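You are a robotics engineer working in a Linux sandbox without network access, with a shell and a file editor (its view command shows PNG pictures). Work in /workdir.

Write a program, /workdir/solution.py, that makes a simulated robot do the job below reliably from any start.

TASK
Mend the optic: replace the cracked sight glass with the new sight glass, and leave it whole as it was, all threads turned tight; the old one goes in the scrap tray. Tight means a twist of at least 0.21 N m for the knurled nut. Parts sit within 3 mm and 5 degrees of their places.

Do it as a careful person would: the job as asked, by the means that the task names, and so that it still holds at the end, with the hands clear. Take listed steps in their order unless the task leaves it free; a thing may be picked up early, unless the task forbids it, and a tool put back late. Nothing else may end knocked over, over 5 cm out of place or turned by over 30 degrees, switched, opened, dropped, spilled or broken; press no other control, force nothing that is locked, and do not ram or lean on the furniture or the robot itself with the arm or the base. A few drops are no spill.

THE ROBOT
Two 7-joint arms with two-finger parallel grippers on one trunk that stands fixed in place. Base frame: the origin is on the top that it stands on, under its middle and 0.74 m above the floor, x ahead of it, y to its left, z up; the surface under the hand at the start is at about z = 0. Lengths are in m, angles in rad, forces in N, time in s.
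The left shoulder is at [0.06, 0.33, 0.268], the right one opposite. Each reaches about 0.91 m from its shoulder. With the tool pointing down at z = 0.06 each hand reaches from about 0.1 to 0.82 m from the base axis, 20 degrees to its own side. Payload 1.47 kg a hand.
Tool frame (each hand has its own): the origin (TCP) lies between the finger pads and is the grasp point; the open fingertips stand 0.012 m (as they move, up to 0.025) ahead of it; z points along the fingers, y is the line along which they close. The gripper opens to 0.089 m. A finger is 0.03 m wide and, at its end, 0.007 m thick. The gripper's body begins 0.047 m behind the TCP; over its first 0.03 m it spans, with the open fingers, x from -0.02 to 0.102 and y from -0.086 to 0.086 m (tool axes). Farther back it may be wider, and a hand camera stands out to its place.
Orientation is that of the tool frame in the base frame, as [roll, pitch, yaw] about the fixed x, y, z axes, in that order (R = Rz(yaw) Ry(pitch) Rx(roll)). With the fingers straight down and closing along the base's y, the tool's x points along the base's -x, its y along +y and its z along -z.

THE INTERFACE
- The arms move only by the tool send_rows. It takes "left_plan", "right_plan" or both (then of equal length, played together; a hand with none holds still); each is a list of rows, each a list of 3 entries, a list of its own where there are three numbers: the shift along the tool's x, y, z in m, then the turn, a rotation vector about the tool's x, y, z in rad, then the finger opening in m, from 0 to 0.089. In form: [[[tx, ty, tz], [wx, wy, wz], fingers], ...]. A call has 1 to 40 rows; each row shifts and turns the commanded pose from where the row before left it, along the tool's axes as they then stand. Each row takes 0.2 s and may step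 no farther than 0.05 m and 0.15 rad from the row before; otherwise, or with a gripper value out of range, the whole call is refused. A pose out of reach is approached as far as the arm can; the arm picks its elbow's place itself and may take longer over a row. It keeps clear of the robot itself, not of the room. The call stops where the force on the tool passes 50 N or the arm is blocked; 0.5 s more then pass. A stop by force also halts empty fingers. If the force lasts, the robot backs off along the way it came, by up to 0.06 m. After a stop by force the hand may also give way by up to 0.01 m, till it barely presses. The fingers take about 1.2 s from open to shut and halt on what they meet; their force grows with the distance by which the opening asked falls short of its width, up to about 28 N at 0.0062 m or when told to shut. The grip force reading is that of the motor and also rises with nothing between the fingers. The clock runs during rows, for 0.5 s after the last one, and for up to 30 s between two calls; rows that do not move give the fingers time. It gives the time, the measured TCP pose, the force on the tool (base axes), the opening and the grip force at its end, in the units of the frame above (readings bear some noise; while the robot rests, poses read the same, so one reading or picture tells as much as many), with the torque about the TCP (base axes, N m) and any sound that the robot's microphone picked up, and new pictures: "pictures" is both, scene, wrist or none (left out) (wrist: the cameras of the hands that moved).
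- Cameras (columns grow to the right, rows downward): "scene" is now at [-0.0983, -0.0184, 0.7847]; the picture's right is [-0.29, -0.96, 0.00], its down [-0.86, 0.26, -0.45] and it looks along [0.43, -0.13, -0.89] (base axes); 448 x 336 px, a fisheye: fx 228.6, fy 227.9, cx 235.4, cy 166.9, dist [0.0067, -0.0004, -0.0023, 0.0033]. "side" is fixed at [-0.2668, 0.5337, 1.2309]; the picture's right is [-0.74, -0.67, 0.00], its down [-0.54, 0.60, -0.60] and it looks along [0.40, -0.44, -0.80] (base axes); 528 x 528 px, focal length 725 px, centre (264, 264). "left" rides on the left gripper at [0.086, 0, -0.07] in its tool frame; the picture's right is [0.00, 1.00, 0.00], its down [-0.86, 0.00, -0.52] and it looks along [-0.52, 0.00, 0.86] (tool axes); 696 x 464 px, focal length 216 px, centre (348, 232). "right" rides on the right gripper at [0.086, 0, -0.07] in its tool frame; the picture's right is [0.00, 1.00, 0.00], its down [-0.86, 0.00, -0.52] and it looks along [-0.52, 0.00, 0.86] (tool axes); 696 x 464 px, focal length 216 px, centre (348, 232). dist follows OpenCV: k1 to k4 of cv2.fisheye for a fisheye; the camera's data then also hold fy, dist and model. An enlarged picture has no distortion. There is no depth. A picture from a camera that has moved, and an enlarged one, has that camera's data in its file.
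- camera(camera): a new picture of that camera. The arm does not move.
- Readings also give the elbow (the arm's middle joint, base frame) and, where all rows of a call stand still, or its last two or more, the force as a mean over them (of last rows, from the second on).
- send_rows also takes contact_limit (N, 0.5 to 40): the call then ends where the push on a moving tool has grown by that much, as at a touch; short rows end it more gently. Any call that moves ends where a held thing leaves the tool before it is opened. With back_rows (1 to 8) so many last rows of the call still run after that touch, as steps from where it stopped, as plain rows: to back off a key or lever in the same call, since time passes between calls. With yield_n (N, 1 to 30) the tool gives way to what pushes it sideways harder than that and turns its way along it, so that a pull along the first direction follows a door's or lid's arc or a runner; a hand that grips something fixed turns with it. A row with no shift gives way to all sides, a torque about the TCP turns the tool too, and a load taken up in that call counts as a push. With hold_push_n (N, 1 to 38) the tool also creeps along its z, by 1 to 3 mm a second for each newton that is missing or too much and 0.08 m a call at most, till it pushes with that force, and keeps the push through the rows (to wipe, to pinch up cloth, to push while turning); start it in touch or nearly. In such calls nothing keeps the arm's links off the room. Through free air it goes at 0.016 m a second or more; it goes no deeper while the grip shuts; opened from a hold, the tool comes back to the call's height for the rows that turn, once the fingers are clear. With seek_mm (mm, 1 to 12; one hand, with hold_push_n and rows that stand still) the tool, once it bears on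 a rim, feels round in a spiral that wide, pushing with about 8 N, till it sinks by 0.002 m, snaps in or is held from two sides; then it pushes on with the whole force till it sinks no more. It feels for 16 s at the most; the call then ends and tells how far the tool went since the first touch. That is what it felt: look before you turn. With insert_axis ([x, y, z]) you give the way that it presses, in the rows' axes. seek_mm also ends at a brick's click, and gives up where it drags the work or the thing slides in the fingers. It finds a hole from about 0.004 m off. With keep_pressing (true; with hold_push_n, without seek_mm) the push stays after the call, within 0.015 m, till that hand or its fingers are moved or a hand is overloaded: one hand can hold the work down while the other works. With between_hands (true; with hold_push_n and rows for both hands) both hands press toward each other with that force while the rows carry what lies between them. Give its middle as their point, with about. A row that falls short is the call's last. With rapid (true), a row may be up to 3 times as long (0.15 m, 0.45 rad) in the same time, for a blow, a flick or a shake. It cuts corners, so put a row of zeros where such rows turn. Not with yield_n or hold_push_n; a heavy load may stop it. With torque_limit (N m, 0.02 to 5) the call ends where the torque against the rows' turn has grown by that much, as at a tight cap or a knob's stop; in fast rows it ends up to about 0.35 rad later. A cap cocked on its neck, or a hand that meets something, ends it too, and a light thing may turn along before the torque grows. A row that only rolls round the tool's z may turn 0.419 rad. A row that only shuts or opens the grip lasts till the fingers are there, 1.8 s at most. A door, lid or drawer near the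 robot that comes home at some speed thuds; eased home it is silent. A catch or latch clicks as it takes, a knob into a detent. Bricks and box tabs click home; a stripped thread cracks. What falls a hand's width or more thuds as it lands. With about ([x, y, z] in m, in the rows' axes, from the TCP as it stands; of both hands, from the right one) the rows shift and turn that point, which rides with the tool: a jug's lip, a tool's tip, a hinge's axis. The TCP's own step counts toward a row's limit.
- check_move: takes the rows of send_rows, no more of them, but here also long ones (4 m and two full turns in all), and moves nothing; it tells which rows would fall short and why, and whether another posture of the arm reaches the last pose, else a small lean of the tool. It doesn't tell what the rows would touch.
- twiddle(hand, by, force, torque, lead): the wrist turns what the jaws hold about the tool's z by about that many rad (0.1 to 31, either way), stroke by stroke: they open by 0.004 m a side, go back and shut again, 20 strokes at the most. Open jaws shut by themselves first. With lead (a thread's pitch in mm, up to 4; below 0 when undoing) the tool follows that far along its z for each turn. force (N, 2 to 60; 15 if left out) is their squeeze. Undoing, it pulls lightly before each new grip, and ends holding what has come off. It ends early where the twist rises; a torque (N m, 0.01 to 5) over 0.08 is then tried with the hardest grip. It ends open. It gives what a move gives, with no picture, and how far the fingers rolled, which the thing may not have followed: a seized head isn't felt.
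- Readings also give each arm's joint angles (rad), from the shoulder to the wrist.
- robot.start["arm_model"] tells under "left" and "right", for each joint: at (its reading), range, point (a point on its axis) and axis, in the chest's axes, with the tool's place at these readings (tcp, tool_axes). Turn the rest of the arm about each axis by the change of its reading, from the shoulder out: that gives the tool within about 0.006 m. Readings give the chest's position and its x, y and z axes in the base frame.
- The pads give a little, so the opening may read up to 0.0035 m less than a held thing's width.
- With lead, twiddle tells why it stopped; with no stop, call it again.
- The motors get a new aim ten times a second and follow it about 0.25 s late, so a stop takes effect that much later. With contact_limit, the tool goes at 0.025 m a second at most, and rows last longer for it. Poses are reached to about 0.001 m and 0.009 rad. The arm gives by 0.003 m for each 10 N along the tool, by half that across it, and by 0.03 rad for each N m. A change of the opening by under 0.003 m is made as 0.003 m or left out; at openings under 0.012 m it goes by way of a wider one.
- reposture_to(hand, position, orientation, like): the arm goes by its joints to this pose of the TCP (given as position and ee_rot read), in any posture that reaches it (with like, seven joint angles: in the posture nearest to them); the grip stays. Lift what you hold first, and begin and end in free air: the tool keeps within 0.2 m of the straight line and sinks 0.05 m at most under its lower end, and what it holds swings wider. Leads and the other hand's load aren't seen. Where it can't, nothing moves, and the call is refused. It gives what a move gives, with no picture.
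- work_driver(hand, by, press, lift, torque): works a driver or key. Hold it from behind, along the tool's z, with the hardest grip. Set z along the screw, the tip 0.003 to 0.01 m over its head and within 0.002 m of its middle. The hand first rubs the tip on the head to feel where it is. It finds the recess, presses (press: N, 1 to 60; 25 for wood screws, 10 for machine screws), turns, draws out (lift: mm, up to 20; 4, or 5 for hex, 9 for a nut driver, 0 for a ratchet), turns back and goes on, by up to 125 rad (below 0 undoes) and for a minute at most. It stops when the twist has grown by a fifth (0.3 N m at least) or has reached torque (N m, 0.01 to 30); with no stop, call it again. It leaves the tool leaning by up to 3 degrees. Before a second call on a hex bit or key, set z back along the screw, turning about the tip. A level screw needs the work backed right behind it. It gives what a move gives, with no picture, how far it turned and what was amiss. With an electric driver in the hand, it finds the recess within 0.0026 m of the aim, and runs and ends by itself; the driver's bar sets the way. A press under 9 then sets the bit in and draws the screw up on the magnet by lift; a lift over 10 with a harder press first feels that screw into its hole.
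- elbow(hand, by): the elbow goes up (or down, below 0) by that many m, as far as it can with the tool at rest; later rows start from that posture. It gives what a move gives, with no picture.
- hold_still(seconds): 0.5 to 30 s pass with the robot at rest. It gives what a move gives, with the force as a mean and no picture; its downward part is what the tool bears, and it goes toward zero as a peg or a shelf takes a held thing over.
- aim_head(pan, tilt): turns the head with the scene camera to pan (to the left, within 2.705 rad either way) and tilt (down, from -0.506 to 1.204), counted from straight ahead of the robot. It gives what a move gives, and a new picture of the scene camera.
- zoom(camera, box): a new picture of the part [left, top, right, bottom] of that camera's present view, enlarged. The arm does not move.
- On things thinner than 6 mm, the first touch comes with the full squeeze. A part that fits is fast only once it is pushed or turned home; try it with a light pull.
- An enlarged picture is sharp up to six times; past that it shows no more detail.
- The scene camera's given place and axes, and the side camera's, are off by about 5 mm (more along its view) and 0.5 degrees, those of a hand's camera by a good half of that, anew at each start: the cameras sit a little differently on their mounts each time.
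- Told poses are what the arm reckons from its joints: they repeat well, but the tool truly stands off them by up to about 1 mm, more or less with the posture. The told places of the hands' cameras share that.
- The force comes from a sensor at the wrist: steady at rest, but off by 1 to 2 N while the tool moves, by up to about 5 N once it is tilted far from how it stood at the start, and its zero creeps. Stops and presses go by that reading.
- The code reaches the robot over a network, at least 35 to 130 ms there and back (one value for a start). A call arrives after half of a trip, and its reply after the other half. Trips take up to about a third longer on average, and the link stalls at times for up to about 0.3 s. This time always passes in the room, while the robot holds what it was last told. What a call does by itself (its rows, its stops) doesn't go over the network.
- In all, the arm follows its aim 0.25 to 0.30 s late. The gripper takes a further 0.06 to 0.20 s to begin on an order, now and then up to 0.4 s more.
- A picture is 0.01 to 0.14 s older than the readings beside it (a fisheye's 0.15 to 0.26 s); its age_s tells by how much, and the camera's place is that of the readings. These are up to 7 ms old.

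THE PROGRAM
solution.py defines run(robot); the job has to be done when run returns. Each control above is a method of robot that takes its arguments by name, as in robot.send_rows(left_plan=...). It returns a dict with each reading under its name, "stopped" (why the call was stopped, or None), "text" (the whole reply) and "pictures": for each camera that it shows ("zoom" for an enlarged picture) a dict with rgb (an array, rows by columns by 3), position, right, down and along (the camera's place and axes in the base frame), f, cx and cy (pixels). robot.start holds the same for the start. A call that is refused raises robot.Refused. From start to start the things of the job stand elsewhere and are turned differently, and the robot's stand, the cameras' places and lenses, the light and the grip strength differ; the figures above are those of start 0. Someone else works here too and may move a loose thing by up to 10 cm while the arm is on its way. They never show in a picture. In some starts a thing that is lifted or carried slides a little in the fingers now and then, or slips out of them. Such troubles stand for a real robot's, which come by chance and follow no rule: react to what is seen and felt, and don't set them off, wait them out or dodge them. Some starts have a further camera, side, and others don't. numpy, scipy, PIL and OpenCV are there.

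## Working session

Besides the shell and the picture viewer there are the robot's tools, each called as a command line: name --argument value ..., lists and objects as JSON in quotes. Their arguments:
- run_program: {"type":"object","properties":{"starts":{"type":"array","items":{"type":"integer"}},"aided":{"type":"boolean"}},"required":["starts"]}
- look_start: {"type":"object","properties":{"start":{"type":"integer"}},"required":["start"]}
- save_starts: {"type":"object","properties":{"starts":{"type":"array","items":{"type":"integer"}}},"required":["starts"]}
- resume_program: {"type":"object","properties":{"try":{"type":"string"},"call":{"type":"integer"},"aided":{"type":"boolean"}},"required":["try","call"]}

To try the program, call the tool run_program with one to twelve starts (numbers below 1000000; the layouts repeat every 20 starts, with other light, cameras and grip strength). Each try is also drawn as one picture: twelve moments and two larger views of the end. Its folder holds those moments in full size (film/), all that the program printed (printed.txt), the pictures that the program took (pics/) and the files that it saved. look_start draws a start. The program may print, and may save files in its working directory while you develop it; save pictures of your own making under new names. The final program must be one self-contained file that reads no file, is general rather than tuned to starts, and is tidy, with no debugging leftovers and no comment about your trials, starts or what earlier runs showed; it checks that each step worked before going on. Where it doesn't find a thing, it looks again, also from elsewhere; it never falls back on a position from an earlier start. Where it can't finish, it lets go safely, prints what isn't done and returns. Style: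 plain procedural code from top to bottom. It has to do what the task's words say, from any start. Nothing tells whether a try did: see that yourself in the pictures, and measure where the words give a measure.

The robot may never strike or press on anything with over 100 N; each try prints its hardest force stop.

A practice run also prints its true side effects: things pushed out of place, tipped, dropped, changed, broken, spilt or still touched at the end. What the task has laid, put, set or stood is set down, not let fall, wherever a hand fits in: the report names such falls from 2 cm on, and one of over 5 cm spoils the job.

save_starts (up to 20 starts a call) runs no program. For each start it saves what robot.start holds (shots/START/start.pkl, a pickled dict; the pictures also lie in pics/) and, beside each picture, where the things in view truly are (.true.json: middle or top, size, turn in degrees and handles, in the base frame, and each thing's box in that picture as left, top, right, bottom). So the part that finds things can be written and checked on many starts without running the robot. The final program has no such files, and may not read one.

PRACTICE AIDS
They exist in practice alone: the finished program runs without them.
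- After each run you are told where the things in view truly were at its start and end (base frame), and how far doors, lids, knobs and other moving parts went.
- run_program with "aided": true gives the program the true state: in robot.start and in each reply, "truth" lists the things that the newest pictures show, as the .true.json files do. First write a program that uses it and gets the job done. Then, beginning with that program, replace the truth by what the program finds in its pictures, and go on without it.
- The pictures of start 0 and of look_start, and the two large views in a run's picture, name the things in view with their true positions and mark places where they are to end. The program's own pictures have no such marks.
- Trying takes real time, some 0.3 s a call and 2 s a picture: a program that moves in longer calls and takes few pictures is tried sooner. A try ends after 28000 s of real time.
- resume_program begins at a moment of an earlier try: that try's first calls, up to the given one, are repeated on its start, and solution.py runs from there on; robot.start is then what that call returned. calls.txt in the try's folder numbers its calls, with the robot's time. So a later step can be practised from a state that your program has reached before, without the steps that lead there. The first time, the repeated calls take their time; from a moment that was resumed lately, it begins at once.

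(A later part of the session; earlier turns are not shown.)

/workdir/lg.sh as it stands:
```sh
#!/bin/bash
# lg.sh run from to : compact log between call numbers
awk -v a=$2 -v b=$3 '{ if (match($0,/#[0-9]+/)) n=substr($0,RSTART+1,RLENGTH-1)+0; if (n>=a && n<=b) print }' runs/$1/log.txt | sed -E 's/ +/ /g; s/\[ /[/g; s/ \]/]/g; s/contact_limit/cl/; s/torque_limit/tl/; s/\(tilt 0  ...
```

```bash
cd /workdir && sed -n 335,562p prog.py
```

```text
def strength(pic, mark, pixels, normals):
    """How strongly a mark's edge or line shows at these pixels; 1 is plain to see."""
    _, colour, kind, contrast = mark

    def sample(offset):
        at = (pixels + offset * normals).astype(np.float32)
        return cv2.remap(channel(pic, colour), at, None, cv2.INTER_LINEAR, borderValue=np.nan)

    value = sample(0) - np.maximum(sample(-5), sample(5)) if kind == "line" else sample(-1.5) - sample(1.5)
    return np.nan_to_num(np.abs(value) if kind == "any" else value) / contrast


def best_shift(pic, outlines, reach):
    """The shift in pixels, up to reach, at which all outlines together match the picture best."""
    steps = np.arange(-(reach // 2), reach // 2 + 1) * 2
    shifts = box(steps, steps, [0])[:, :2]
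    score = sum(np.tanh(strength(pic, mark, pixels + shifts[:, None], normals) / 2).mean(1)
                for mark, _, pixels, normals in outlines)
    return shifts[score.argmax()]


def nearest_edges(pic, mark, pixels, normals, reach):
    """The nearest strong edge along each normal, and how far it can be trusted."""
    offsets = np.linspace(-reach, reach, 4 * reach + 1)
    value = strength(pic, mark, pixels[:, None] + offsets[:, None] * normals[:, None], normals[:, None])
    best = np.argmax((value * np.exp(-0.5 * (offsets / reach) ** 2))[:, 1:-1], 1) + 1
    before, peak, after = (value[np.arange(len(best)), best + d] for d in (-1, 0, 1))
    shift = offsets[best] + 0.25 * np.clip((before - after) / np.minimum(before - 2 * peak + after, -1e-9), -1, 1)
    return pixels + shift[:, None] * normals, np.clip(peak - 0.3, 0, 1)


def fit(pics, name, start, spread, slack, axes=np.eye(3), lens_spread=(0,) * 6):
    """Fits a part's marks to pictures, from a start that is off by up to slack.

    spread tells how far the part may shift and turn along the axes. Gives the part's pose, the share
    of each mark that the pictures bear out, and the camera's correction.
    """
    spread = np.r_[spread, lens_spread]
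    free = spread > 0
    middle = middle_of(name, start)

    def unpack(x):
        change = np.zeros(12)
        change[free] = x * spread[free]
        turn = rot(axes @ change[3:6])
        return pose(middle + axes @ change[:3] - turn @ middle, turn) @ start, S.lens + change[6:]

    def outlines_in(pic, frame, lens):
        for mark in PARTS[name].marks:
            mix, normals = trace(project(pic, apply(frame, mark[0]), lens))
            yield mark, mix @ mark[0], project(pic, apply(frame, mix @ mark[0]), lens), normals

    def misses(x):
        frame, lens = unpack(x)
        return np.array([np.sum((project(pic, apply(frame, points), lens) - edges) * normals, 1)
                         for pic, points, normals, edges, _ in matches])

    def cost(x):
        scaled = misses(x) / max(0.7, reach / 5)
        soft = scaled if reach == 10 else np.sign(scaled) * np.sqrt(np.log1p(scaled ** 2))
        return np.r_[(trust * soft).ravel(), x]

    x = np.zeros(free.sum())
    for reach in (10, 8, 5, 3, 3):
        matches = []
        for pic in pics:
            outlines, shift = list(outlines_in(pic, *unpack(x))), 0
            if reach == 10:
                shift = best_shift(pic, outlines, min(160, int(slack * pic["f"] / np.linalg.norm(middle - pic["position"]))))
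            matches += [(pic, points, normals, *nearest_edges(pic, mark, pixels + shift, normals, reach))
                        for mark, points, pixels, normals in outlines]
        trust = np.array([match[4] for match in matches])
        x = least_squares(cost, x, max_nfev=12).x
    support = np.mean((np.abs(misses(x)) < 2) & (trust > 0.4), 1).reshape(len(pics), -1).mean(0)
    frame, lens = unpack(x)
    return frame, support, lens


# ---------------------------------------------------------------- moving

def tool_of(reply):
    return pose(reply["left_position"], Rotation.from_euler("xyz", reply["left_ee_rot"]).as_matrix())


def take_reading(reply):
    S.reading, S.tool = reply, tool_of(reply)


def rows_along(tools):
    steps = [np.linalg.inv(a) @ b for a, b in zip(tools, tools[1:])]
    return [[step[:3, 3].tolist(), rotvec(step[:3, :3]).tolist(), S.opening] for step in steps]


def play(rows, **limits):
    """Plays rows and tells whether they were stopped."""
    for first in range(0, len(rows), 40):
        take_reading(S.robot.send_rows(left_plan=rows[first:first + 40], **limits))
        if S.held and S.reading["left_gripper_width"] < max(S.opening + 0.001, PARTS[S.held].width - 0.006):
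            name, S.held = S.held, None
            raise Mishap(f"the {name} slipped out of the fingers")
        if S.reading["stopped"]:
            return True
    return False


def still(count=1):
    return [[[0, 0, 0], [0, 0, 0], S.opening]] * count


def set_fingers(opening):
    S.opening = float(opening)
    play(still())


def move(*goals):
    """Moves through free air, straight from goal to goal."""
    tools = [S.tool]
    for goal in goals:
        tools += between(tools[-1], goal, 0.035, 0.14)[1:]
    play(rows_along(tools) + still())
    if np.linalg.norm(S.tool[:3, 3] - goals[-1][:3, 3]) > 0.006:
        raise Mishap("the arm did not get where it was sent")


def feel(by, limit, step=0.004):
    """Goes straight up or down and tells whether it met something."""
    return play(rows_along(between(S.tool, raised(S.tool, by), step, 0.14)), contact_limit=limit)


def route(goal):
    """Up, across at the lowest clear height, and down."""
    for height in np.arange(max(S.tool[2, 3], goal[2, 3]), 0.5, 0.015):
        corners = [at_height(S.tool, height), at_height(goal, height)]
        if clearances(between(*corners, 0.02, 0.2), max(S.opening, 0.04)).min() > 0.012:
            return corners + [goal]
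    raise Mishap("there is no clear way")


def raise_elbow():
    """Lifts the elbow if it has sagged to one side, so that the forearm stays high over the table."""
    reach, elbow = S.tool[:2, 3] - SHOULDER, S.reading["left_elbow"][:2] - SHOULDER
    if abs(reach[0] * elbow[1] - reach[1] * elbow[0]) > 0.08 * np.linalg.norm(reach):
        take_reading(S.robot.elbow(hand="left", by=0.3))


def travel(goal):
    for corner in route(goal):
        if not np.allclose(S.tool, corner, atol=0.002):
            move(corner)
        raise_elbow()


def reachable(goal):
    tools = [S.tool]
    for corner in route(goal):
        tools += between(tools[-1], corner, 0.2, 1.0)[1:]
    return "every row is in reach" in S.robot.check_move(left_plan=rows_along(tools))["text"]


def best_of(tools, width, skip):
    """Of several tool poses, one in reach that leaves the hand room; rather upright and near yaw 0."""
    gaps = clearances(tools, width, skip)
    awkward = [0.001 * abs(heading(tool[:3, :3] @ FLIP)) + 0.07 * abs(lean_of(tool)) for tool in tools]
    for k in np.argsort((awkward - np.minimum(gaps, 0.015)).round(4), kind="stable"):
        if gaps[k] > 0.002 and reachable(tools[k]):
            return tools[k]
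    raise Mishap("the hand has no room there")


def take_up_stations():
    """Swings the right arm away to the back and brings the left one into its working posture."""
    for hand, position, yaw, like in (("right", [0.15, -0.75, 0.45], -2.3, [-1.25, 0, 0, 1.7, 0, 1.5, -2.1]),
                                      ("right", [-0.26, -0.62, 0.45], -3.35, [-2.3, 0, 0, 1.7, 0, 1.5, -2.1]),
                                      ("left", [0.33, 0.15, 0.42], 0.0, [0.7, -0.5, -0.1, 1.95, 0, 1.65, -2.5])):
        rise = 0.43 - S.reading[hand + "_position"][2]
        if rise > 0:
            S.robot.send_rows(**{hand + "_plan": [[[0, 0, -rise / 5], [0, 0, 0], S.opening]] * 5})
        angles = Rotation.from_matrix(hand_down(position, yaw)[:3, :3]).as_euler("xyz").tolist()
        take_reading(S.robot.reposture_to(hand=hand, position=position, orientation=angles, like=like))


# ---------------------------------------------------------------- finding things

ON_TABLE = (0.005, 0.005, 0, 0, 0, 0)
ANY_HEIGHT = (0.005, 0.005, 0.005, 0, 0, 0)


def middle_of(name, frame):
    return apply(frame, np.array([0, 0, PARTS[name].height / 2]))


def sight(name, guess, spread=ON_TABLE):
    """The pose of a part that stands near a guess, or None."""
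    pic = close_up(middle_of(name, guess), 0.045)
    if name == "head":
        spread = (*spread[:5], 0.1)
    frame, support, _ = fit([pic], name, guess, spread, 0.012)
    return frame if support.mean() > PARTS[name].proof else None


def search(name):
    """Looks for a part on the table, from one lookout after another."""
    for lookout in LOOKOUTS:
        if np.linalg.norm(S.tool[:3, 3] - (*lookout, LOOKOUT_HEIGHT)) > 0.01:
            travel(hand_down([*lookout, LOOKOUT_HEIGHT]))
        chart = np.max([likeness(pic, name, 0) for pic in tiles()], 0)
        for place in peaks(chart, 0.25):
            frame = sight(name, pose([*place, 0], S.where.get(name, pose())[:3, :3]))
            if frame is not None:
                S.where[name] = frame
                return
    raise Mishap(f"the {name} is nowhere to be seen")


def find(name):
    """Finds a part that is not where it was thought to be: on the rod, or else on the table."""
    travel(hand_down([*S.where["optic"][:2, 3], 0.22]))
    frame = sight(name, at_height(S.home[name], PARTS[name].seat + 0.004), ANY_HEIGHT)
    if frame is None:
        search(name)
    else:
        S.where[name] = frame


def spot_optic(pic):
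    """The optic is the cork over a blue plate."""
```

```bash
cd /workdir && python3 -c "import prog" && ls UNDO
```

```text
UNDO
```

run_program --starts '[69,71,80,81,82,83,84,85,86,89,91,93]' --aided true

```text
start 69: the program ran to its end; ended at 659 s after 468 calls; force stops 0; side effects: none; picture: runs/021_start69/film.png
truly, at the start (base frame, m): new sight glass middle [0.152, -0.01, 0.019], turned 59.0 degrees; top seal middle [0.205, 0.17, 0.116], turned -90.0 degrees; optic head middle [0.205, 0.17, 0.132], turned -90.0 degrees; knurled nut middle [0.205, 0.17, 0.16], turned -90.0 degrees; cork middle [0.205, 0.17, 0.168], turned -90.0 degrees; cracked sight glass middle [0.205, 0.17, 0.095], turned -90.0 degrees; optic scrap top [0.29, -0.007, 0.004], turned -9.0 degrees; leaflet middle [0.421, 0.298, 0.133], turned -83.0 degrees; scrap tray middle [0.29, -0.007, 0.015], turned -9.0 degrees
truly, at the end (base frame, m): new sight glass middle [0.205, 0.17, 0.095], turned 104.0 degrees; top seal middle [0.205, 0.17, 0.116], turned -90.0 degrees; optic head middle [0.205, 0.17, 0.132], turned -90.0 degrees; knurled nut middle [0.205, 0.17, 0.16], turned -160.0 degrees; cork middle [0.205, 0.17, 0.168], turned -160.0 degrees; cracked sight glass middle [0.291, -0.009, 0.023], turned -90.0 degrees; optic scrap top [0.29, -0.007, 0.004], turned -9.0 degrees; leaflet middle [0.421, 0.298, 0.133], turned -83.0 degrees; scrap tray middle [0.29, -0.007, 0.015], turned -9.0 degrees
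undo max 0.27
calls 468 t 658.6

start 71: the program ran to its end; ended at 632 s after 465 calls; force stops 0; side effects: none; picture: runs/021_start71/film.png
truly, at the start (base frame, m): new sight glass middle [0.289, 0.081, 0.019], turned 73.0 degrees; top seal middle [0.205, 0.17, 0.116], turned -90.0 degrees; optic head middle [0.205, 0.17, 0.132], turned -90.0 degrees; knurled nut middle [0.205, 0.17, 0.16], turned -90.0 degrees; cork middle [0.205, 0.17, 0.168], turned -90.0 degrees; cracked sight glass middle [0.205, 0.17, 0.095], turned -90.0 degrees; optic scrap top [0.189, -0.063, 0.004], turned -154.0 degrees; leaflet middle [0.473, 0.176, 0.133], turned -103.0 degrees; clamp bar middle [0.285, 0.61, 0.004], turned -97.0 degrees
truly, at the end (base frame, m): new sight glass middle [0.205, 0.17, 0.095], turned -39.0 degrees; top seal middle [0.205, 0.17, 0.116], turned -89.0 degrees; optic head middle [0.205, 0.17, 0.132], turned -90.0 degrees; knurled nut middle [0.205, 0.17, 0.16], turned 134.0 degrees; cork middle [0.205, 0.17, 0.168], turned 134.0 degrees; cracked sight glass middle [0.192, -0.063, 0.023], turned -89.0 degrees; optic scrap top [0.189, -0.063, 0.004], turned -154.0 degrees; leaflet middle [0.473, 0.176, 0.133], turned -103.0 degrees; scrap tray middle [0.189, -0.063, 0.015], turned -154.0 degrees
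undo max 0.27
calls 465 t 632.0

start 80: the program ran to its end; ended at 620 s after 448 calls; force stops 0; side effects: none; picture: runs/021_start80/film.png
truly, at the start (base frame, m): new sight glass middle [0.255, -0.089, 0.019], turned 91.0 degrees; top seal middle [0.305, 0.07, 0.116], turned -90.0 degrees; optic head middle [0.305, 0.07, 0.132], turned -90.0 degrees; knurled nut middle [0.305, 0.07, 0.16], turned -90.0 degrees; cork middle [0.305, 0.07, 0.168], turned -90.0 degrees; cracked sight glass middle [0.305, 0.07, 0.095], turned -90.0 degrees; optic scrap top [0.28, -0.231, 0.004], turned 153.0 degrees; leaflet middle [0.484, 0.187, 0.133], turned -83.0 degrees; scrap tray middle [0.28, -0.231, 0.015], turned 153.0 degrees
truly, at the end (base frame, m): new sight glass middle [0.305, 0.069, 0.095], turned 69.0 degrees; top seal middle [0.305, 0.07, 0.116], turned -91.0 degrees; optic head middle [0.305, 0.07, 0.132], turned -90.0 degrees; knurled nut middle [0.305, 0.07, 0.16], turned -143.0 degrees; cork middle [0.305, 0.07, 0.168], turned -143.0 degrees; cracked sight glass middle [0.284, -0.231, 0.023], turned -90.0 degrees; optic scrap top [0.28, -0.231, 0.004], turned 153.0 degrees; leaflet middle [0.484, 0.187, 0.133], turned -83.0 degrees; scrap tray middle [0.28, -0.231, 0.015], turned 153.0 degrees
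undo max 0.29
calls 448 t 619.5

start 81: the program ran to its end; ended at 652 s after 527 calls; force stops 0; side effects: none; picture: runs/021_start81/film.png
truly, at the start (base frame, m): new sight glass middle [0.357, 0.032, 0.019], turned -107.0 degrees; top seal middle [0.255, 0.12, 0.116], turned -90.0 degrees; optic head middle [0.255, 0.12, 0.132], turned -90.0 degrees; knurled nut middle [0.255, 0.12, 0.16], turned -90.0 degrees; cork middle [0.255, 0.12, 0.168], turned -90.0 degrees; cracked sight glass middle [0.255, 0.12, 0.095], turned -90.0 degrees; optic scrap top [0.284, -0.099, 0.004], turned -94.0 degrees; leaflet middle [0.517, 0.065, 0.133], turned -87.0 degrees; scrap tray middle [0.284, -0.099, 0.015], turned -94.0 degrees
truly, at the end (base frame, m): new sight glass middle [0.255, 0.12, 0.095], turned -107.0 degrees; top seal middle [0.255, 0.12, 0.116], turned -82.0 degrees; optic head middle [0.255, 0.12, 0.132], turned -90.0 degrees; knurled nut middle [0.255, 0.12, 0.16], turned 171.0 degrees; cork middle [0.255, 0.12, 0.168], turned 171.0 degrees; cracked sight glass middle [0.287, -0.1, 0.023], turned -90.0 degrees; optic scrap top [0.284, -0.099, 0.004], turned -94.0 degrees; leaflet middle [0.517, 0.065, 0.133], turned -87.0 degrees; scrap tray middle [0.284, -0.099, 0.015], turned -94.0 degrees
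Setback: the head slipped out of the fingers.
undo max 0.3
calls 527 t 652.0

start 82: the program ran to its end; ended at 680 s after 486 calls; force stops 0; side effects: none; picture: runs/021_start82/film.png
truly, at the start (base frame, m): new sight glass middle [0.257, 0.063, 0.019], turned -4.0 degrees; top seal middle [0.255, 0.22, 0.116], turned -90.0 degrees; optic head middle [0.255, 0.22, 0.132], turned -90.0 degrees; knurled nut middle [0.255, 0.22, 0.16], turned -90.0 degrees; cork middle [0.255, 0.22, 0.168], turned -90.0 degrees; cracked sight glass middle [0.255, 0.22, 0.095], turned -90.0 degrees; optic scrap top [0.156, -0.059, 0.004], turned -53.0 degrees; leaflet middle [0.447, 0.213, 0.133], turned -84.0 degrees; clamp bar middle [0.335, 0.66, 0.004], turned -97.0 degrees
truly, at the end (base frame, m): new sight glass middle [0.255, 0.22, 0.095], turned -7.0 degrees; top seal middle [0.255, 0.22, 0.116], turned -104.0 degrees; optic head middle [0.255, 0.22, 0.132], turned -92.0 degrees; knurled nut middle [0.255, 0.22, 0.16], turned 162.0 degrees; cork middle [0.255, 0.22, 0.168], turned 162.0 degrees; cracked sight glass middle [0.171, -0.075, 0.023], turned -90.0 degrees; optic scrap top [0.156, -0.059, 0.004], turned -53.0 degrees; leaflet middle [0.447, 0.213, 0.133], turned -84.0 degrees; scrap tray middle [0.156, -0.059, 0.015], turned -53.0 degrees
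undo max 0.37
calls 486 t 679.5

start 83: the program ran to its end; ended at 681 s after 513 calls; force stops 0; side effects: none; picture: runs/021_start83/film.png
truly, at the start (base frame, m): new sight glass middle [0.352, 0.068, 0.019], turned -107.0 degrees; top seal middle [0.305, 0.22, 0.116], turned -90.0 degrees; optic head middle [0.305, 0.22, 0.132], turned -90.0 degrees; knurled nut middle [0.305, 0.22, 0.16], turned -90.0 degrees; cork middle [0.305, 0.22, 0.168], turned -90.0 degrees; cracked sight glass middle [0.305, 0.22, 0.095], turned -90.0 degrees; optic scrap top [0.319, -0.071, 0.004], turned 3.0 degrees; leaflet middle [0.562, 0.196, 0.133], turned -77.0 degrees; scrap tray middle [0.319, -0.071, 0.015], turned 3.0 degrees; clamp bar middle [0.385, 0.66, 0.004], turned -97.0 degrees
truly, at the end (base frame, m): new sight glass middle [0.305, 0.22, 0.095], turned -104.0 degrees; top seal middle [0.305, 0.221, 0.116], turned 90.0 degrees; optic head middle [0.305, 0.22, 0.132], turned -90.0 degrees; knurled nut middle [0.305, 0.22, 0.16], turned -158.0 degrees; cork middle [0.305, 0.22, 0.168], turned -158.0 degrees; cracked sight glass middle [0.322, -0.071, 0.023], turned -90.0 degrees; optic scrap top [0.319, -0.071, 0.004], turned 3.0 degrees; leaflet middle [0.562, 0.196, 0.133], turned -77.0 degrees; scrap tray middle [0.319, -0.071, 0.015], turned 3.0 degrees
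Setback: the seal is not where it was.
undo max 0.32
calls 513 t 681.4

start 84: the program ran to its end; ended at 621 s after 492 calls; force stops 0; side effects: none; picture: runs/021_start84/film.png
truly, at the start (base frame, m): new sight glass middle [0.215, 0.197, 0.019], turned 83.0 degrees; top seal middle [0.305, 0.22, 0.116], turned -90.0 degrees; optic head middle [0.305, 0.22, 0.132], turned -90.0 degrees; knurled nut middle [0.305, 0.22, 0.16], turned -90.0 degrees; cork middle [0.305, 0.22, 0.168], turned -90.0 degrees; cracked sight glass middle [0.305, 0.22, 0.095], turned -90.0 degrees; optic scrap top [0.229, -0.071, 0.004], turned -39.0 degrees; leaflet middle [0.583, 0.087, 0.133], turned -85.0 degrees; scrap tray middle [0.229, -0.071, 0.015], turned -39.0 degrees
truly, at the end (base frame, m): new sight glass middle [0.305, 0.22, 0.095], turned 83.0 degrees; top seal middle [0.305, 0.22, 0.116], turned -90.0 degrees; optic head middle [0.305, 0.22, 0.132], turned -90.0 degrees; knurled nut middle [0.305, 0.22, 0.16], turned -136.0 degrees; cork middle [0.305, 0.22, 0.168], turned -136.0 degrees; cracked sight glass middle [0.232, -0.073, 0.023], turned -89.0 degrees; optic scrap top [0.229, -0.071, 0.004], turned -39.0 degrees; leaflet middle [0.583, 0.087, 0.133], turned -85.0 degrees; scrap tray middle [0.229, -0.071, 0.015], turned -39.0 degrees
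undo max 0.2
calls 492 t 620.6

start 85: the program ran to its end; ended at 611 s after 495 calls; force stops 0; side effects: none; picture: runs/021_start85/film.png
truly, at the start (base frame, m): new sight glass middle [0.094, 0.148, 0.019], turned 41.0 degrees; top seal middle [0.205, 0.12, 0.116], turned -90.0 degrees; optic head middle [0.205, 0.12, 0.132], turned -90.0 degrees; knurled nut middle [0.205, 0.12, 0.16], turned -90.0 degrees; cork middle [0.205, 0.12, 0.168], turned -90.0 degrees; cracked sight glass middle [0.205, 0.12, 0.095], turned -90.0 degrees; optic scrap top [0.117, -0.179, 0.004], turned -156.0 degrees; leaflet middle [0.427, 0.075, 0.133], turned -102.0 degrees
truly, at the end (base frame, m): new sight glass middle [0.205, 0.12, 0.095], turned 18.0 degrees; top seal middle [0.205, 0.12, 0.116], turned -90.0 degrees; optic head middle [0.205, 0.12, 0.132], turned -90.0 degrees; knurled nut middle [0.205, 0.12, 0.16], turned -74.0 degrees; cork middle [0.205, 0.12, 0.168], turned -74.0 degrees; cracked sight glass middle [0.138, -0.172, 0.023], turned -90.0 degrees; optic scrap top [0.117, -0.179, 0.004], turned -156.0 degrees; leaflet middle [0.427, 0.075, 0.133], turned -102.0 degrees; scrap tray middle [0.117, -0.179, 0.015], turned -156.0 degrees
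undo max 0.27
calls 495 t 610.5

start 86: the program ran to its end; ended at 126 s after 105 calls; force stops 1, the hardest at 50 N; side effects: optic cork is still touched; picture: runs/021_start86/film.png
truly, at the start (base frame, m): new sight glass middle [0.365, 0.022, 0.019], turned 42.0 degrees; top seal middle [0.305, 0.17, 0.116], turned -90.0 degrees; optic head middle [0.305, 0.17, 0.132], turned -90.0 degrees; knurled nut middle [0.305, 0.17, 0.16], turned -90.0 degrees; cork middle [0.305, 0.17, 0.168], turned -90.0 degrees; cracked sight glass middle [0.305, 0.17, 0.095], turned -90.0 degrees; optic scrap top [0.206, 0.013, 0.004], turned -172.0 degrees; leaflet middle [0.545, 0.217, 0.133], turned -81.0 degrees
truly, at the end (base frame, m): new sight glass middle [0.365, 0.022, 0.019], turned 42.0 degrees; top seal middle [0.305, 0.17, 0.116], turned -90.0 degrees; optic head middle [0.305, 0.17, 0.132], turned -90.0 degrees; knurled nut middle [0.305, 0.17, 0.162], turned -72.0 degrees; cork middle [0.304, 0.17, 0.189], turned -70.0 degrees; cracked sight glass middle [0.305, 0.17, 0.095], turned -90.0 degrees; optic scrap top [0.206, 0.013, 0.004], turned -172.0 degrees; leaflet middle [0.545, 0.217, 0.133], turned -81.0 degrees; scrap tray middle [0.206, 0.013, 0.015], turned -172.0 degrees
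Setback: the nut does not come free.
Setback: the arm did not get where it was sent.
Setback: the nut slipped out of the fingers.
Setback: the nut does not come free.
Setback: the nut slipped out of the fingers.
EXC Mishap('the nut could not be moved')
calls 105 t 125.9

start 89: the program ran to its end; ended at 589 s after 515 calls; force stops 0; side effects: none; picture: runs/021_start89/film.png
truly, at the start (base frame, m): new sight glass middle [0.152, -0.01, 0.019], turned 59.0 degrees; top seal middle [0.205, 0.17, 0.116], turned -90.0 degrees; optic head middle [0.205, 0.17, 0.132], turned -90.0 degrees; knurled nut middle [0.205, 0.17, 0.16], turned -90.0 degrees; cork middle [0.205, 0.17, 0.168], turned -90.0 degrees; cracked sight glass middle [0.205, 0.17, 0.095], turned -90.0 degrees; optic scrap top [0.29, -0.007, 0.004], turned -9.0 degrees; leaflet middle [0.422, 0.298, 0.133], turned -83.0 degrees; clamp bar middle [0.285, 0.61, 0.004], turned -97.0 degrees; scrap tray middle [0.29, -0.007, 0.015], turned -9.0 degrees
truly, at the end (base frame, m): new sight glass middle [0.205, 0.17, 0.095], turned 107.0 degrees; top seal middle [0.205, 0.17, 0.116], turned -89.0 degrees; optic head middle [0.205, 0.17, 0.132], turned -89.0 degrees; knurled nut middle [0.179, 0.082, 0.015], turned 33.0 degrees; cork middle [0.175, 0.089, 0.014], turned 33.0 degrees; cracked sight glass middle [0.293, -0.008, 0.023], turned -90.0 degrees; optic scrap top [0.29, -0.007, 0.004], turned -9.0 degrees; scrap tray middle [0.29, -0.007, 0.015], turned -9.0 degrees
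Setback: the nut slipped out of the fingers.
Setback: the nut is nowhere to be seen.
Setback: the nut is nowhere to be seen.
Setback: the nut is nowhere to be seen.
Setback: the nut is nowhere to be seen.
EXC Mishap('the nut could not be moved')
calls 515 t 587.2

start 91: the program ran to its end; ended at 633 s after 462 calls; force stops 0; side effects: none; picture: runs/021_start91/film.png
truly, at the start (base frame, m): new sight glass middle [0.289, 0.081, 0.019], turned 73.0 degrees; top seal middle [0.205, 0.17, 0.116], turned -90.0 degrees; optic head middle [0.205, 0.17, 0.132], turned -90.0 degrees; knurled nut middle [0.205, 0.17, 0.16], turned -90.0 degrees; cork middle [0.205, 0.17, 0.168], turned -90.0 degrees; cracked sight glass middle [0.205, 0.17, 0.095], turned -90.0 degrees; optic scrap top [0.189, -0.063, 0.004], turned -154.0 degrees; clamp bar middle [0.285, 0.61, 0.004], turned -97.0 degrees; leaflet middle [0.473, 0.176, 0.133], turned -103.0 degrees
truly, at the end (base frame, m): new sight glass middle [0.205, 0.17, 0.095], turned -45.0 degrees; top seal middle [0.205, 0.17, 0.116], turned -85.0 degrees; optic head middle [0.205, 0.17, 0.132], turned -90.0 degrees; knurled nut middle [0.205, 0.17, 0.16], turned 155.0 degrees; cork middle [0.205, 0.17, 0.168], turned 155.0 degrees; cracked sight glass middle [0.192, -0.064, 0.023], turned -81.0 degrees; optic scrap top [0.189, -0.063, 0.004], turned -154.0 degrees; leaflet middle [0.473, 0.176, 0.133], turned -103.0 degrees; scrap tray middle [0.189, -0.063, 0.015], turned -154.0 degrees
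undo max 0.27
calls 462 t 633.0

start 93: the program ran to its end; ended at 317 s after 310 calls; force stops 0; side effects: none; picture: runs/021_start93/film.png
truly, at the start (base frame, m): new sight glass middle [0.188, 0.162, 0.019], turned -131.0 degrees; top seal middle [0.255, 0.07, 0.116], turned -90.0 degrees; optic head middle [0.255, 0.07, 0.132], turned -90.0 degrees; knurled nut middle [0.255, 0.07, 0.16], turned -90.0 degrees; cork middle [0.255, 0.07, 0.168], turned -90.0 degrees; cracked sight glass middle [0.255, 0.07, 0.095], turned -90.0 degrees; optic scrap top [0.235, -0.177, 0.004], turned -130.0 degrees; leaflet middle [0.527, 0.184, 0.133], turned -78.0 degrees; scrap tray middle [0.235, -0.177, 0.015], turned -130.0 degrees
truly, at the end (base frame, m): new sight glass middle [0.188, 0.162, 0.019], turned -131.0 degrees; top seal middle [0.255, 0.07, 0.116], turned -89.0 degrees; optic head middle [0.255, 0.07, 0.132], turned -89.0 degrees; knurled nut middle [0.351, -0.175, 0.014], turned 21.0 degrees; cork middle [0.348, -0.168, 0.013], turned 21.0 degrees; cracked sight glass middle [0.255, 0.07, 0.095], turned -89.0 degrees; optic scrap top [0.235, -0.177, 0.004], turned -130.0 degrees; scrap tray middle [0.235, -0.177, 0.015], turned -130.0 degrees
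Setback: the nut slipped out of the fingers.
Setback: the nut is nowhere to be seen.
Setback: the nut is nowhere to be seen.
Setback: the nut is nowhere to be seen.
Setback: the nut is nowhere to be seen.
EXC Mishap('the nut could not be moved')
calls 310 t 316.4
```

```bash
cd /workdir && ./lg.sh 021_start86 40 105 200
```

```text
 fit#40 nut at=[307. 169.6 140.1] yaw=0.0 d=[1. -0.2 -0.3] sup=[90 97 90] err=[2. -0.4 -0.9]  
 #41 t=53 send2 p=[306.8 170. 167.4] yaw=-0.00 F=[0.4, 0.2, 0.0] Tz=0.0 w=49.9 e=56 
>>> unscrew_nut
>>>> new_grip -1
 #42 t=54 send1 p=[306.4 169.2 167.4] yaw=-0.00 F=[0.4, 0.5, -0.1] Tz=0.0 w=42.1 e=55 
 #43 t=55 send2 p=[306.6 169.4 167.1] yaw=-0.52 F=[0.2, 0.3, -0.3] Tz=0.0 w=42.1 e=74 
 #44 t=56 send1 p=[306.5 169.4 167.] yaw=-0.52 F=[0.2, 0.3, -0.3] Tz=0.0 w=42.1 e=74 
 fit#45 nut at=[306.6 169.2 140.4] yaw=0.0 d=[-0.4 -0.3 0.3] sup=[94 97 90] err=[1.6 -0.8 -0.6]  
 #46 t=57 send2 p=[306.2 168.8 167.] yaw=-0.52 F=[0.2, 0.4, -0.1] Tz=0.0 w=42.1 e=73 
>>>>> close_on nut
 #47 t=59 send1 p=[306.5 169.3 167.1] yaw=-0.52 F=[1.5, 3.2, 0.6] Tz=0.0 w=29.9 g=28.1 e=74 
 #48 t=61 send9 p=[303.2 170.6 167.6] yaw=2.90 F=[-8.6, 6.5, 3.6] Tz=-0.02 w=29.2 g=27.7 e=-40 
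>>>> nut_follows
 #49 t=63 send3 p=[303.2 170.6 167.6] yaw=2.90 F=[-5.2, 4.7, -3.2] Tz=-0.01 w=29.2 g=28.0 e=-40 
 #50 t=64 send2 p=[303.2 170.6 167.6] yaw=2.90 F=[-9.5, 3.9, 3.4] Tz=0.0 w=29.2 g=28.3 e=-40 
>>>> new_grip -1
 #51 t=65 send1 p=[303.2 170.7 167.5] yaw=2.90 F=[0.2, 0.6, 0.0] Tz=0.0 w=42.3 e=-39 
 #52 t=67 send8 p=[306.4 169.1 168.] yaw=-0.22 F=[0.2, 0.6, -0.1] Tz=0.0 w=42.3 e=61 
 #53 t=68 send1 p=[306.5 169.1 168.] yaw=-0.21 F=[0.3, 0.5, -0.2] Tz=0.0 w=42.3 e=61 
 fit#54 nut at=[306.9 169.4 140.5] yaw=0.0 d=[0.3 0.2 -0.4] sup=[94 97 89] err=[1.9 -0.6 -0.5]  
 #55 t=69 send2 p=[306.4 169.1 168.] yaw=-0.21 F=[0.2, 0.5, -0.2] Tz=0.0 w=42.3 e=60 
>>>>> close_on nut
 #56 t=71 send1 p=[306.6 169.5 168.1] yaw=-0.21 F=[0.8, 3.2, 0.5] Tz=-0.01 w=29.2 g=28.3 e=60 
 #57 t=73 send8 p=[303.6 170.4 168.6] yaw=2.90 F=[-7.1, 5.8, 4.2] Tz=-0.02 w=29.2 g=27.6 e=-42 
>>>> nut_follows
 #58 t=74 send3 p=[303.6 170.4 168.6] yaw=2.90 F=[-4.9, 2.1, -2.7] Tz=-0.02 w=29.2 g=28.0 e=-42 
 #59 t=75 send2 p=[303.6 170.4 168.6] yaw=2.90 F=[-8.2, 4.2, 4.2] Tz=0.0 w=29.2 g=28.1 e=-42 
>>>> new_grip -1
 #60 t=77 send1 p=[303.6 170.4 168.5] yaw=2.90 F=[0.1, 0.7, -0.2] Tz=0.0 w=42.3 e=-42 
 #61 t=79 send8 p=[306.5 169.3 168.2] yaw=-0.20 F=[0.5, 0.6, -0.2] Tz=-0.01 w=42.3 e=58 
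 #62 t=80 send1 p=[306.6 169.3 168.3] yaw=-0.20 F=[0.5, 0.5, -0.2] Tz=0.0 w=42.3 e=58 
 fit#63 nut at=[306.8 169.6 141.2] yaw=0.0 d=[-0.1 0.3 0.1] sup=[97 97 88] err=[1.8 -0.4 -0.8]  
 #64 t=81 send2 p=[306.6 169.3 168.3] yaw=-0.20 F=[0.4, 0.5, -0.3] Tz=0.0 w=42.3 e=58 
>>>>> close_on nut
 #65 t=82 send1 p=[306.7 169.7 168.3] yaw=-0.20 F=[0.9, 2.9, 0.4] Tz=-0.01 w=29.7 g=27.7 e=58 
 #66 t=85 send8 p=[303.6 170.2 169.] yaw=2.90 F=[-8.0, 3.8, 3.6] Tz=-0.03 w=29.2 g=28.5 e=-43 
>>>> nut_follows
 #67 t=86 send3 p=[303.6 170.2 169.] yaw=2.90 F=[-5.4, 2.5, -2.4] Tz=-0.02 w=29.2 g=27.8 e=-43 
>>> lift_off
 #68 t=87 send6 {'cl': 15} p=[303.7 170.1 169.] yaw=2.90 F=[-7.3, 3.2, 1.8] Tz=-0.01 w=29.2 g=28.0 e=-44 STOP stopped in row 3 (left hand): the force on the tool changed by as much as was asked; the c
!!! MISHAP in lift_off the nut does not come free
>> withdraw nut
 #69 t=88 send11 {'cl': 15} p=[303.7 170.1 169.1] yaw=2.91 F=[-8.0, 3.4, 1.3] Tz=-0.02 w=29.2 g=27.4 e=-44 STOP stopped in row 4 (left hand): the force on the tool changed by as much as was asked; the
>> put_aside
>>> free_spot nut
 = free_spot [350. 300. 0.]
>>> best_goal 
>>>> best_of 0.05 
 = best_of at=[353.2 300.2 24.3] yaw=-20.1 lean=[0.5 -0.1]
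 = best_goal at=[350. 300. -0.] yaw=193.6 lean=[-0. -0.]
>>> set_down 
 #72 t=90 send2 p=[303.6 170.2 174.1] yaw=2.91 F=[-2.2, 1.7, -1.3] Tz=-0.02 w=28.8 g=27.4 e=-44 STOP stopped in row 2 (left hand): the force on the tool passed its limit at 50 N (the readings are from
!!! MISHAP in set_down the arm did not get where it was sent
>> withdraw nut
 #73 t=91 send9 {'cl': 15} p=[303.3 170.3 174.9] yaw=2.91 F=[-3.5, 2.3, 0.8] Tz=0.01 w=28.8 g=27.7 e=-45 STOP stopped in row 3 (left hand): the force on the tool changed by as much as was asked; the c
>> put_aside
>>> free_spot nut
 = free_spot [350. 300. 0.]
>>> best_goal 
>>>> best_of 0.05 
 = best_of at=[353.2 300.2 24.3] yaw=-20.1 lean=[0.5 -0.1]
 = best_goal at=[350. 300. -0.] yaw=193.6 lean=[-0. -0.]
>>> set_down 
 #76 t=93 send2 p=[303.5 170.1 189.4] yaw=2.91 F=[0.6, 0.4, -0.2] Tz=-0.01 w=21.2 g=10.6 e=-46 ['heard: pop', 'stops so far: 1, the hardest at 50 N']
!!! MISHAP in set_down the nut slipped out of the fingers
>> withdraw nut
 #77 t=94 send1 p=[303.6 170.1 189.4] yaw=2.91 F=[0.1, 0.4, -0.4] Tz=0.0 w=49.9 e=-46 ['stops so far: 1, the hardest at 50 N']
 #78 t=96 send6 {'cl': 15} p=[303.4 170.2 209.3] yaw=2.91 F=[0.3, 0.1, -0.4] Tz=0.0 w=49.9 e=-48 ['stops so far: 1, the hardest at 50 N']
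>> find nut
 #79 t=97 send2 p=[303.2 170.1 220.4] yaw=2.91 F=[0.0, 0.4, -0.4] Tz=0.0 w=49.9 e=-48 ['stops so far: 1, the hardest at 50 N']
 #80 t=102 send22 p=[305.7 169.6 219.7] yaw=-0.00 F=[-0.1, 0.6, 0.0] Tz=0.0 w=49.9 e=64 ['stops so far: 1, the hardest at 50 N']
 #81 t=103 send2 p=[305.8 169.7 220.7] yaw=0.00 F=[0.1, 0.8, -0.3] Tz=0.0 w=49.9 e=63 ['stops so far: 1, the hardest at 50 N']
 fit#82 nut at=[305.9 169.6 143.1] yaw=0.0 d=[-1. 0.1 -1.9] sup=[90 100 94] err=[0.9 -0.4 1.1]  
>> pick nut
>>> reach_for nut
 #83 t=104 send1 p=[305.8 169.8 220.6] yaw=0.00 F=[0.0, 0.7, -0.3] Tz=0.0 w=49.9 e=64 ['stops so far: 1, the hardest at 50 N']
>>>> best_grasp nut
>>>>> best_of 0.05 
 = best_of at=[305.9 169.6 170.1] yaw=0.0 lean=[0. 0.]
 = best_grasp at=[305.9 169.6 170.1] yaw=0.0 lean=[0. 0.]
 #85 t=105 send2 p=[306.8 169.2 220.7] yaw=0.00 F=[0.1, 0.4, -0.2] Tz=0.0 w=49.9 e=64 ['stops so far: 1, the hardest at 50 N']
 #86 t=106 send2 p=[305.3 169.7 219.9] yaw=-0.01 F=[0.0, 0.2, -0.2] Tz=0.0 w=49.9 e=64 ['stops so far: 1, the hardest at 50 N']
 fit#87 nut at=[305.9 169.8 143.2] yaw=0.0 d=[-0. 0.2 0.2] sup=[96 90 93] err=[0.9 -0.2 1.2]  
 #88 t=108 send2 p=[305.4 169.7 219.9] yaw=-0.01 F=[-0.1, 0.2, -0.2] Tz=0.0 w=49.9 e=64 ['stops so far: 1, the hardest at 50 N']
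 fit#89 nut at=[306. 169.8 143.2] yaw=0.0 d=[0.1 0. -0.] sup=[96 92 92] err=[1. -0.2 1.2]  
 #90 t=111 send13 {'cl': 5} p=[306. 169.7 170.6] yaw=-0.01 F=[-0.2, 0.3, -0.3] Tz=0.01 w=49.9 e=59 ['stops so far: 1, the hardest at 50 N']
 fit#91 nut at=[306.9 169.7 142.7] yaw=0.0 d=[1. -0.2 -0.5] sup=[88 96 92] err=[1.9 -0.3 0.7]  
 #92 t=112 send2 p=[306.4 169.1 169.6] yaw=-0.01 F=[0.0, 0.6, 0.0] Tz=0.0 w=49.9 e=59 ['stops so far: 1, the hardest at 50 N']
>>> unscrew_nut
>>>> new_grip -1
 #93 t=113 send1 p=[306.4 169.1 169.6] yaw=-0.01 F=[0.0, 0.6, 0.0] Tz=0.0 w=42.1 e=59 ['stops so far: 1, the hardest at 50 N']
 #94 t=114 send2 p=[305.9 169.2 169.9] yaw=-0.53 F=[0.1, 0.3, -0.5] Tz=0.0 w=42.1 e=77 ['stops so far: 1, the hardest at 50 N']
 #95 t=115 send1 p=[305.9 169.3 169.6] yaw=-0.53 F=[0.1, 0.1, -0.3] Tz=0.0 w=42.1 e=77 ['stops so far: 1, the hardest at 50 N']
 fit#96 nut at=[306.1 169.4 143.2] yaw=0.0 d=[-0.9 -0.3 0.5] sup=[89 96 94] err=[1.1 -0.6 1.2]  
 #97 t=116 send2 p=[306.1 169.3 170.6] yaw=-0.53 F=[-0.1, 0.4, -0.3] Tz=0.0 w=42.1 e=78 ['stops so far: 1, the hardest at 50 N']
>>>>> close_on nut
 #98 t=118 send1 p=[306.1 169.3 170.6] yaw=-0.53 F=[-0.2, 0.1, -0.1] Tz=0.01 w=29.9 g=27.3 e=78 ['stops so far: 1, the hardest at 50 N']
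 #99 t=120 send9 p=[303.5 170.4 171.2] yaw=2.90 F=[-8.7, 3.1, 4.9] Tz=-0.03 w=29.9 g=28.1 e=-39 ['stops so far: 1, the hardest at 50 N']
>>>> nut_follows
 #100 t=121 send3 p=[303.5 170.4 171.2] yaw=2.90 F=[-5.1, 1.4, -2.3] Tz=-0.02 w=29.9 g=27.8 e=-39 ['stops so far: 1, the hardest at 50 N']
>>> lift_off
 #101 t=123 send6 {'cl': 15} p=[303.7 170.4 171.2] yaw=2.91 F=[-6.9, 3.0, 2.2] Tz=-0.02 w=29.9 g=27.8 e=-39 STOP stopped in row 3 (left hand): the force on the tool changed by as much as was asked; th
!!! MISHAP in lift_off the nut does not come free
>> withdraw nut
 #102 t=124 send10 {'cl': 15} p=[303.9 170.3 171.9] yaw=2.90 F=[-8.3, 3.3, 1.9] Tz=-0.01 w=29.9 g=27.9 e=-39 STOP stopped in row 4 (left hand): the force on the tool changed by as much as was asked; t
>> put_aside
>>> free_spot nut
 = free_spot [350. 300. 0.]
>>> best_goal 
>>>> best_of 0.05 
 = best_of at=[352.7 299.6 24.5] yaw=43.5 lean=[0.5 0.2]
 = best_goal at=[350. 300. 0.] yaw=193.6 lean=[-0. -0.]
>>> set_down 
 #105 t=126 send2 p=[306.2 169.5 201.7] yaw=2.90 F=[1.4, 0.1, 0.5] Tz=-0.01 w=22.1 g=11.0 e=-41 ['stops so far: 1, the hardest at 50 N']
!!! MISHAP in set_down the nut slipped out of the fingers
!!! MISHAP in transfer the nut could not be moved
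Traceback (most recent call last):
 File "/workdir/wrap.py", line 91, in start
 (body or P.run)(r)
 ~~~~~~~~~~~~~~~^^^
 File "/workdir/prog.py", line 950, in run
 transfer(name, put_aside)
 ~~~~~~~~^^^^^^^^^^^^^^^^^
 File "/workdir/wrap.py", line 73, in g
 try: out=f(*a,**kw)
 ~^^^^^^^^^
 File "/workdir/prog.py", line 938, in transfer
 raise Mishap(f"the {name} could not be moved")
prog.Mishap: the nut could not be moved

END 105 125.9 cpu 8.924265962
```

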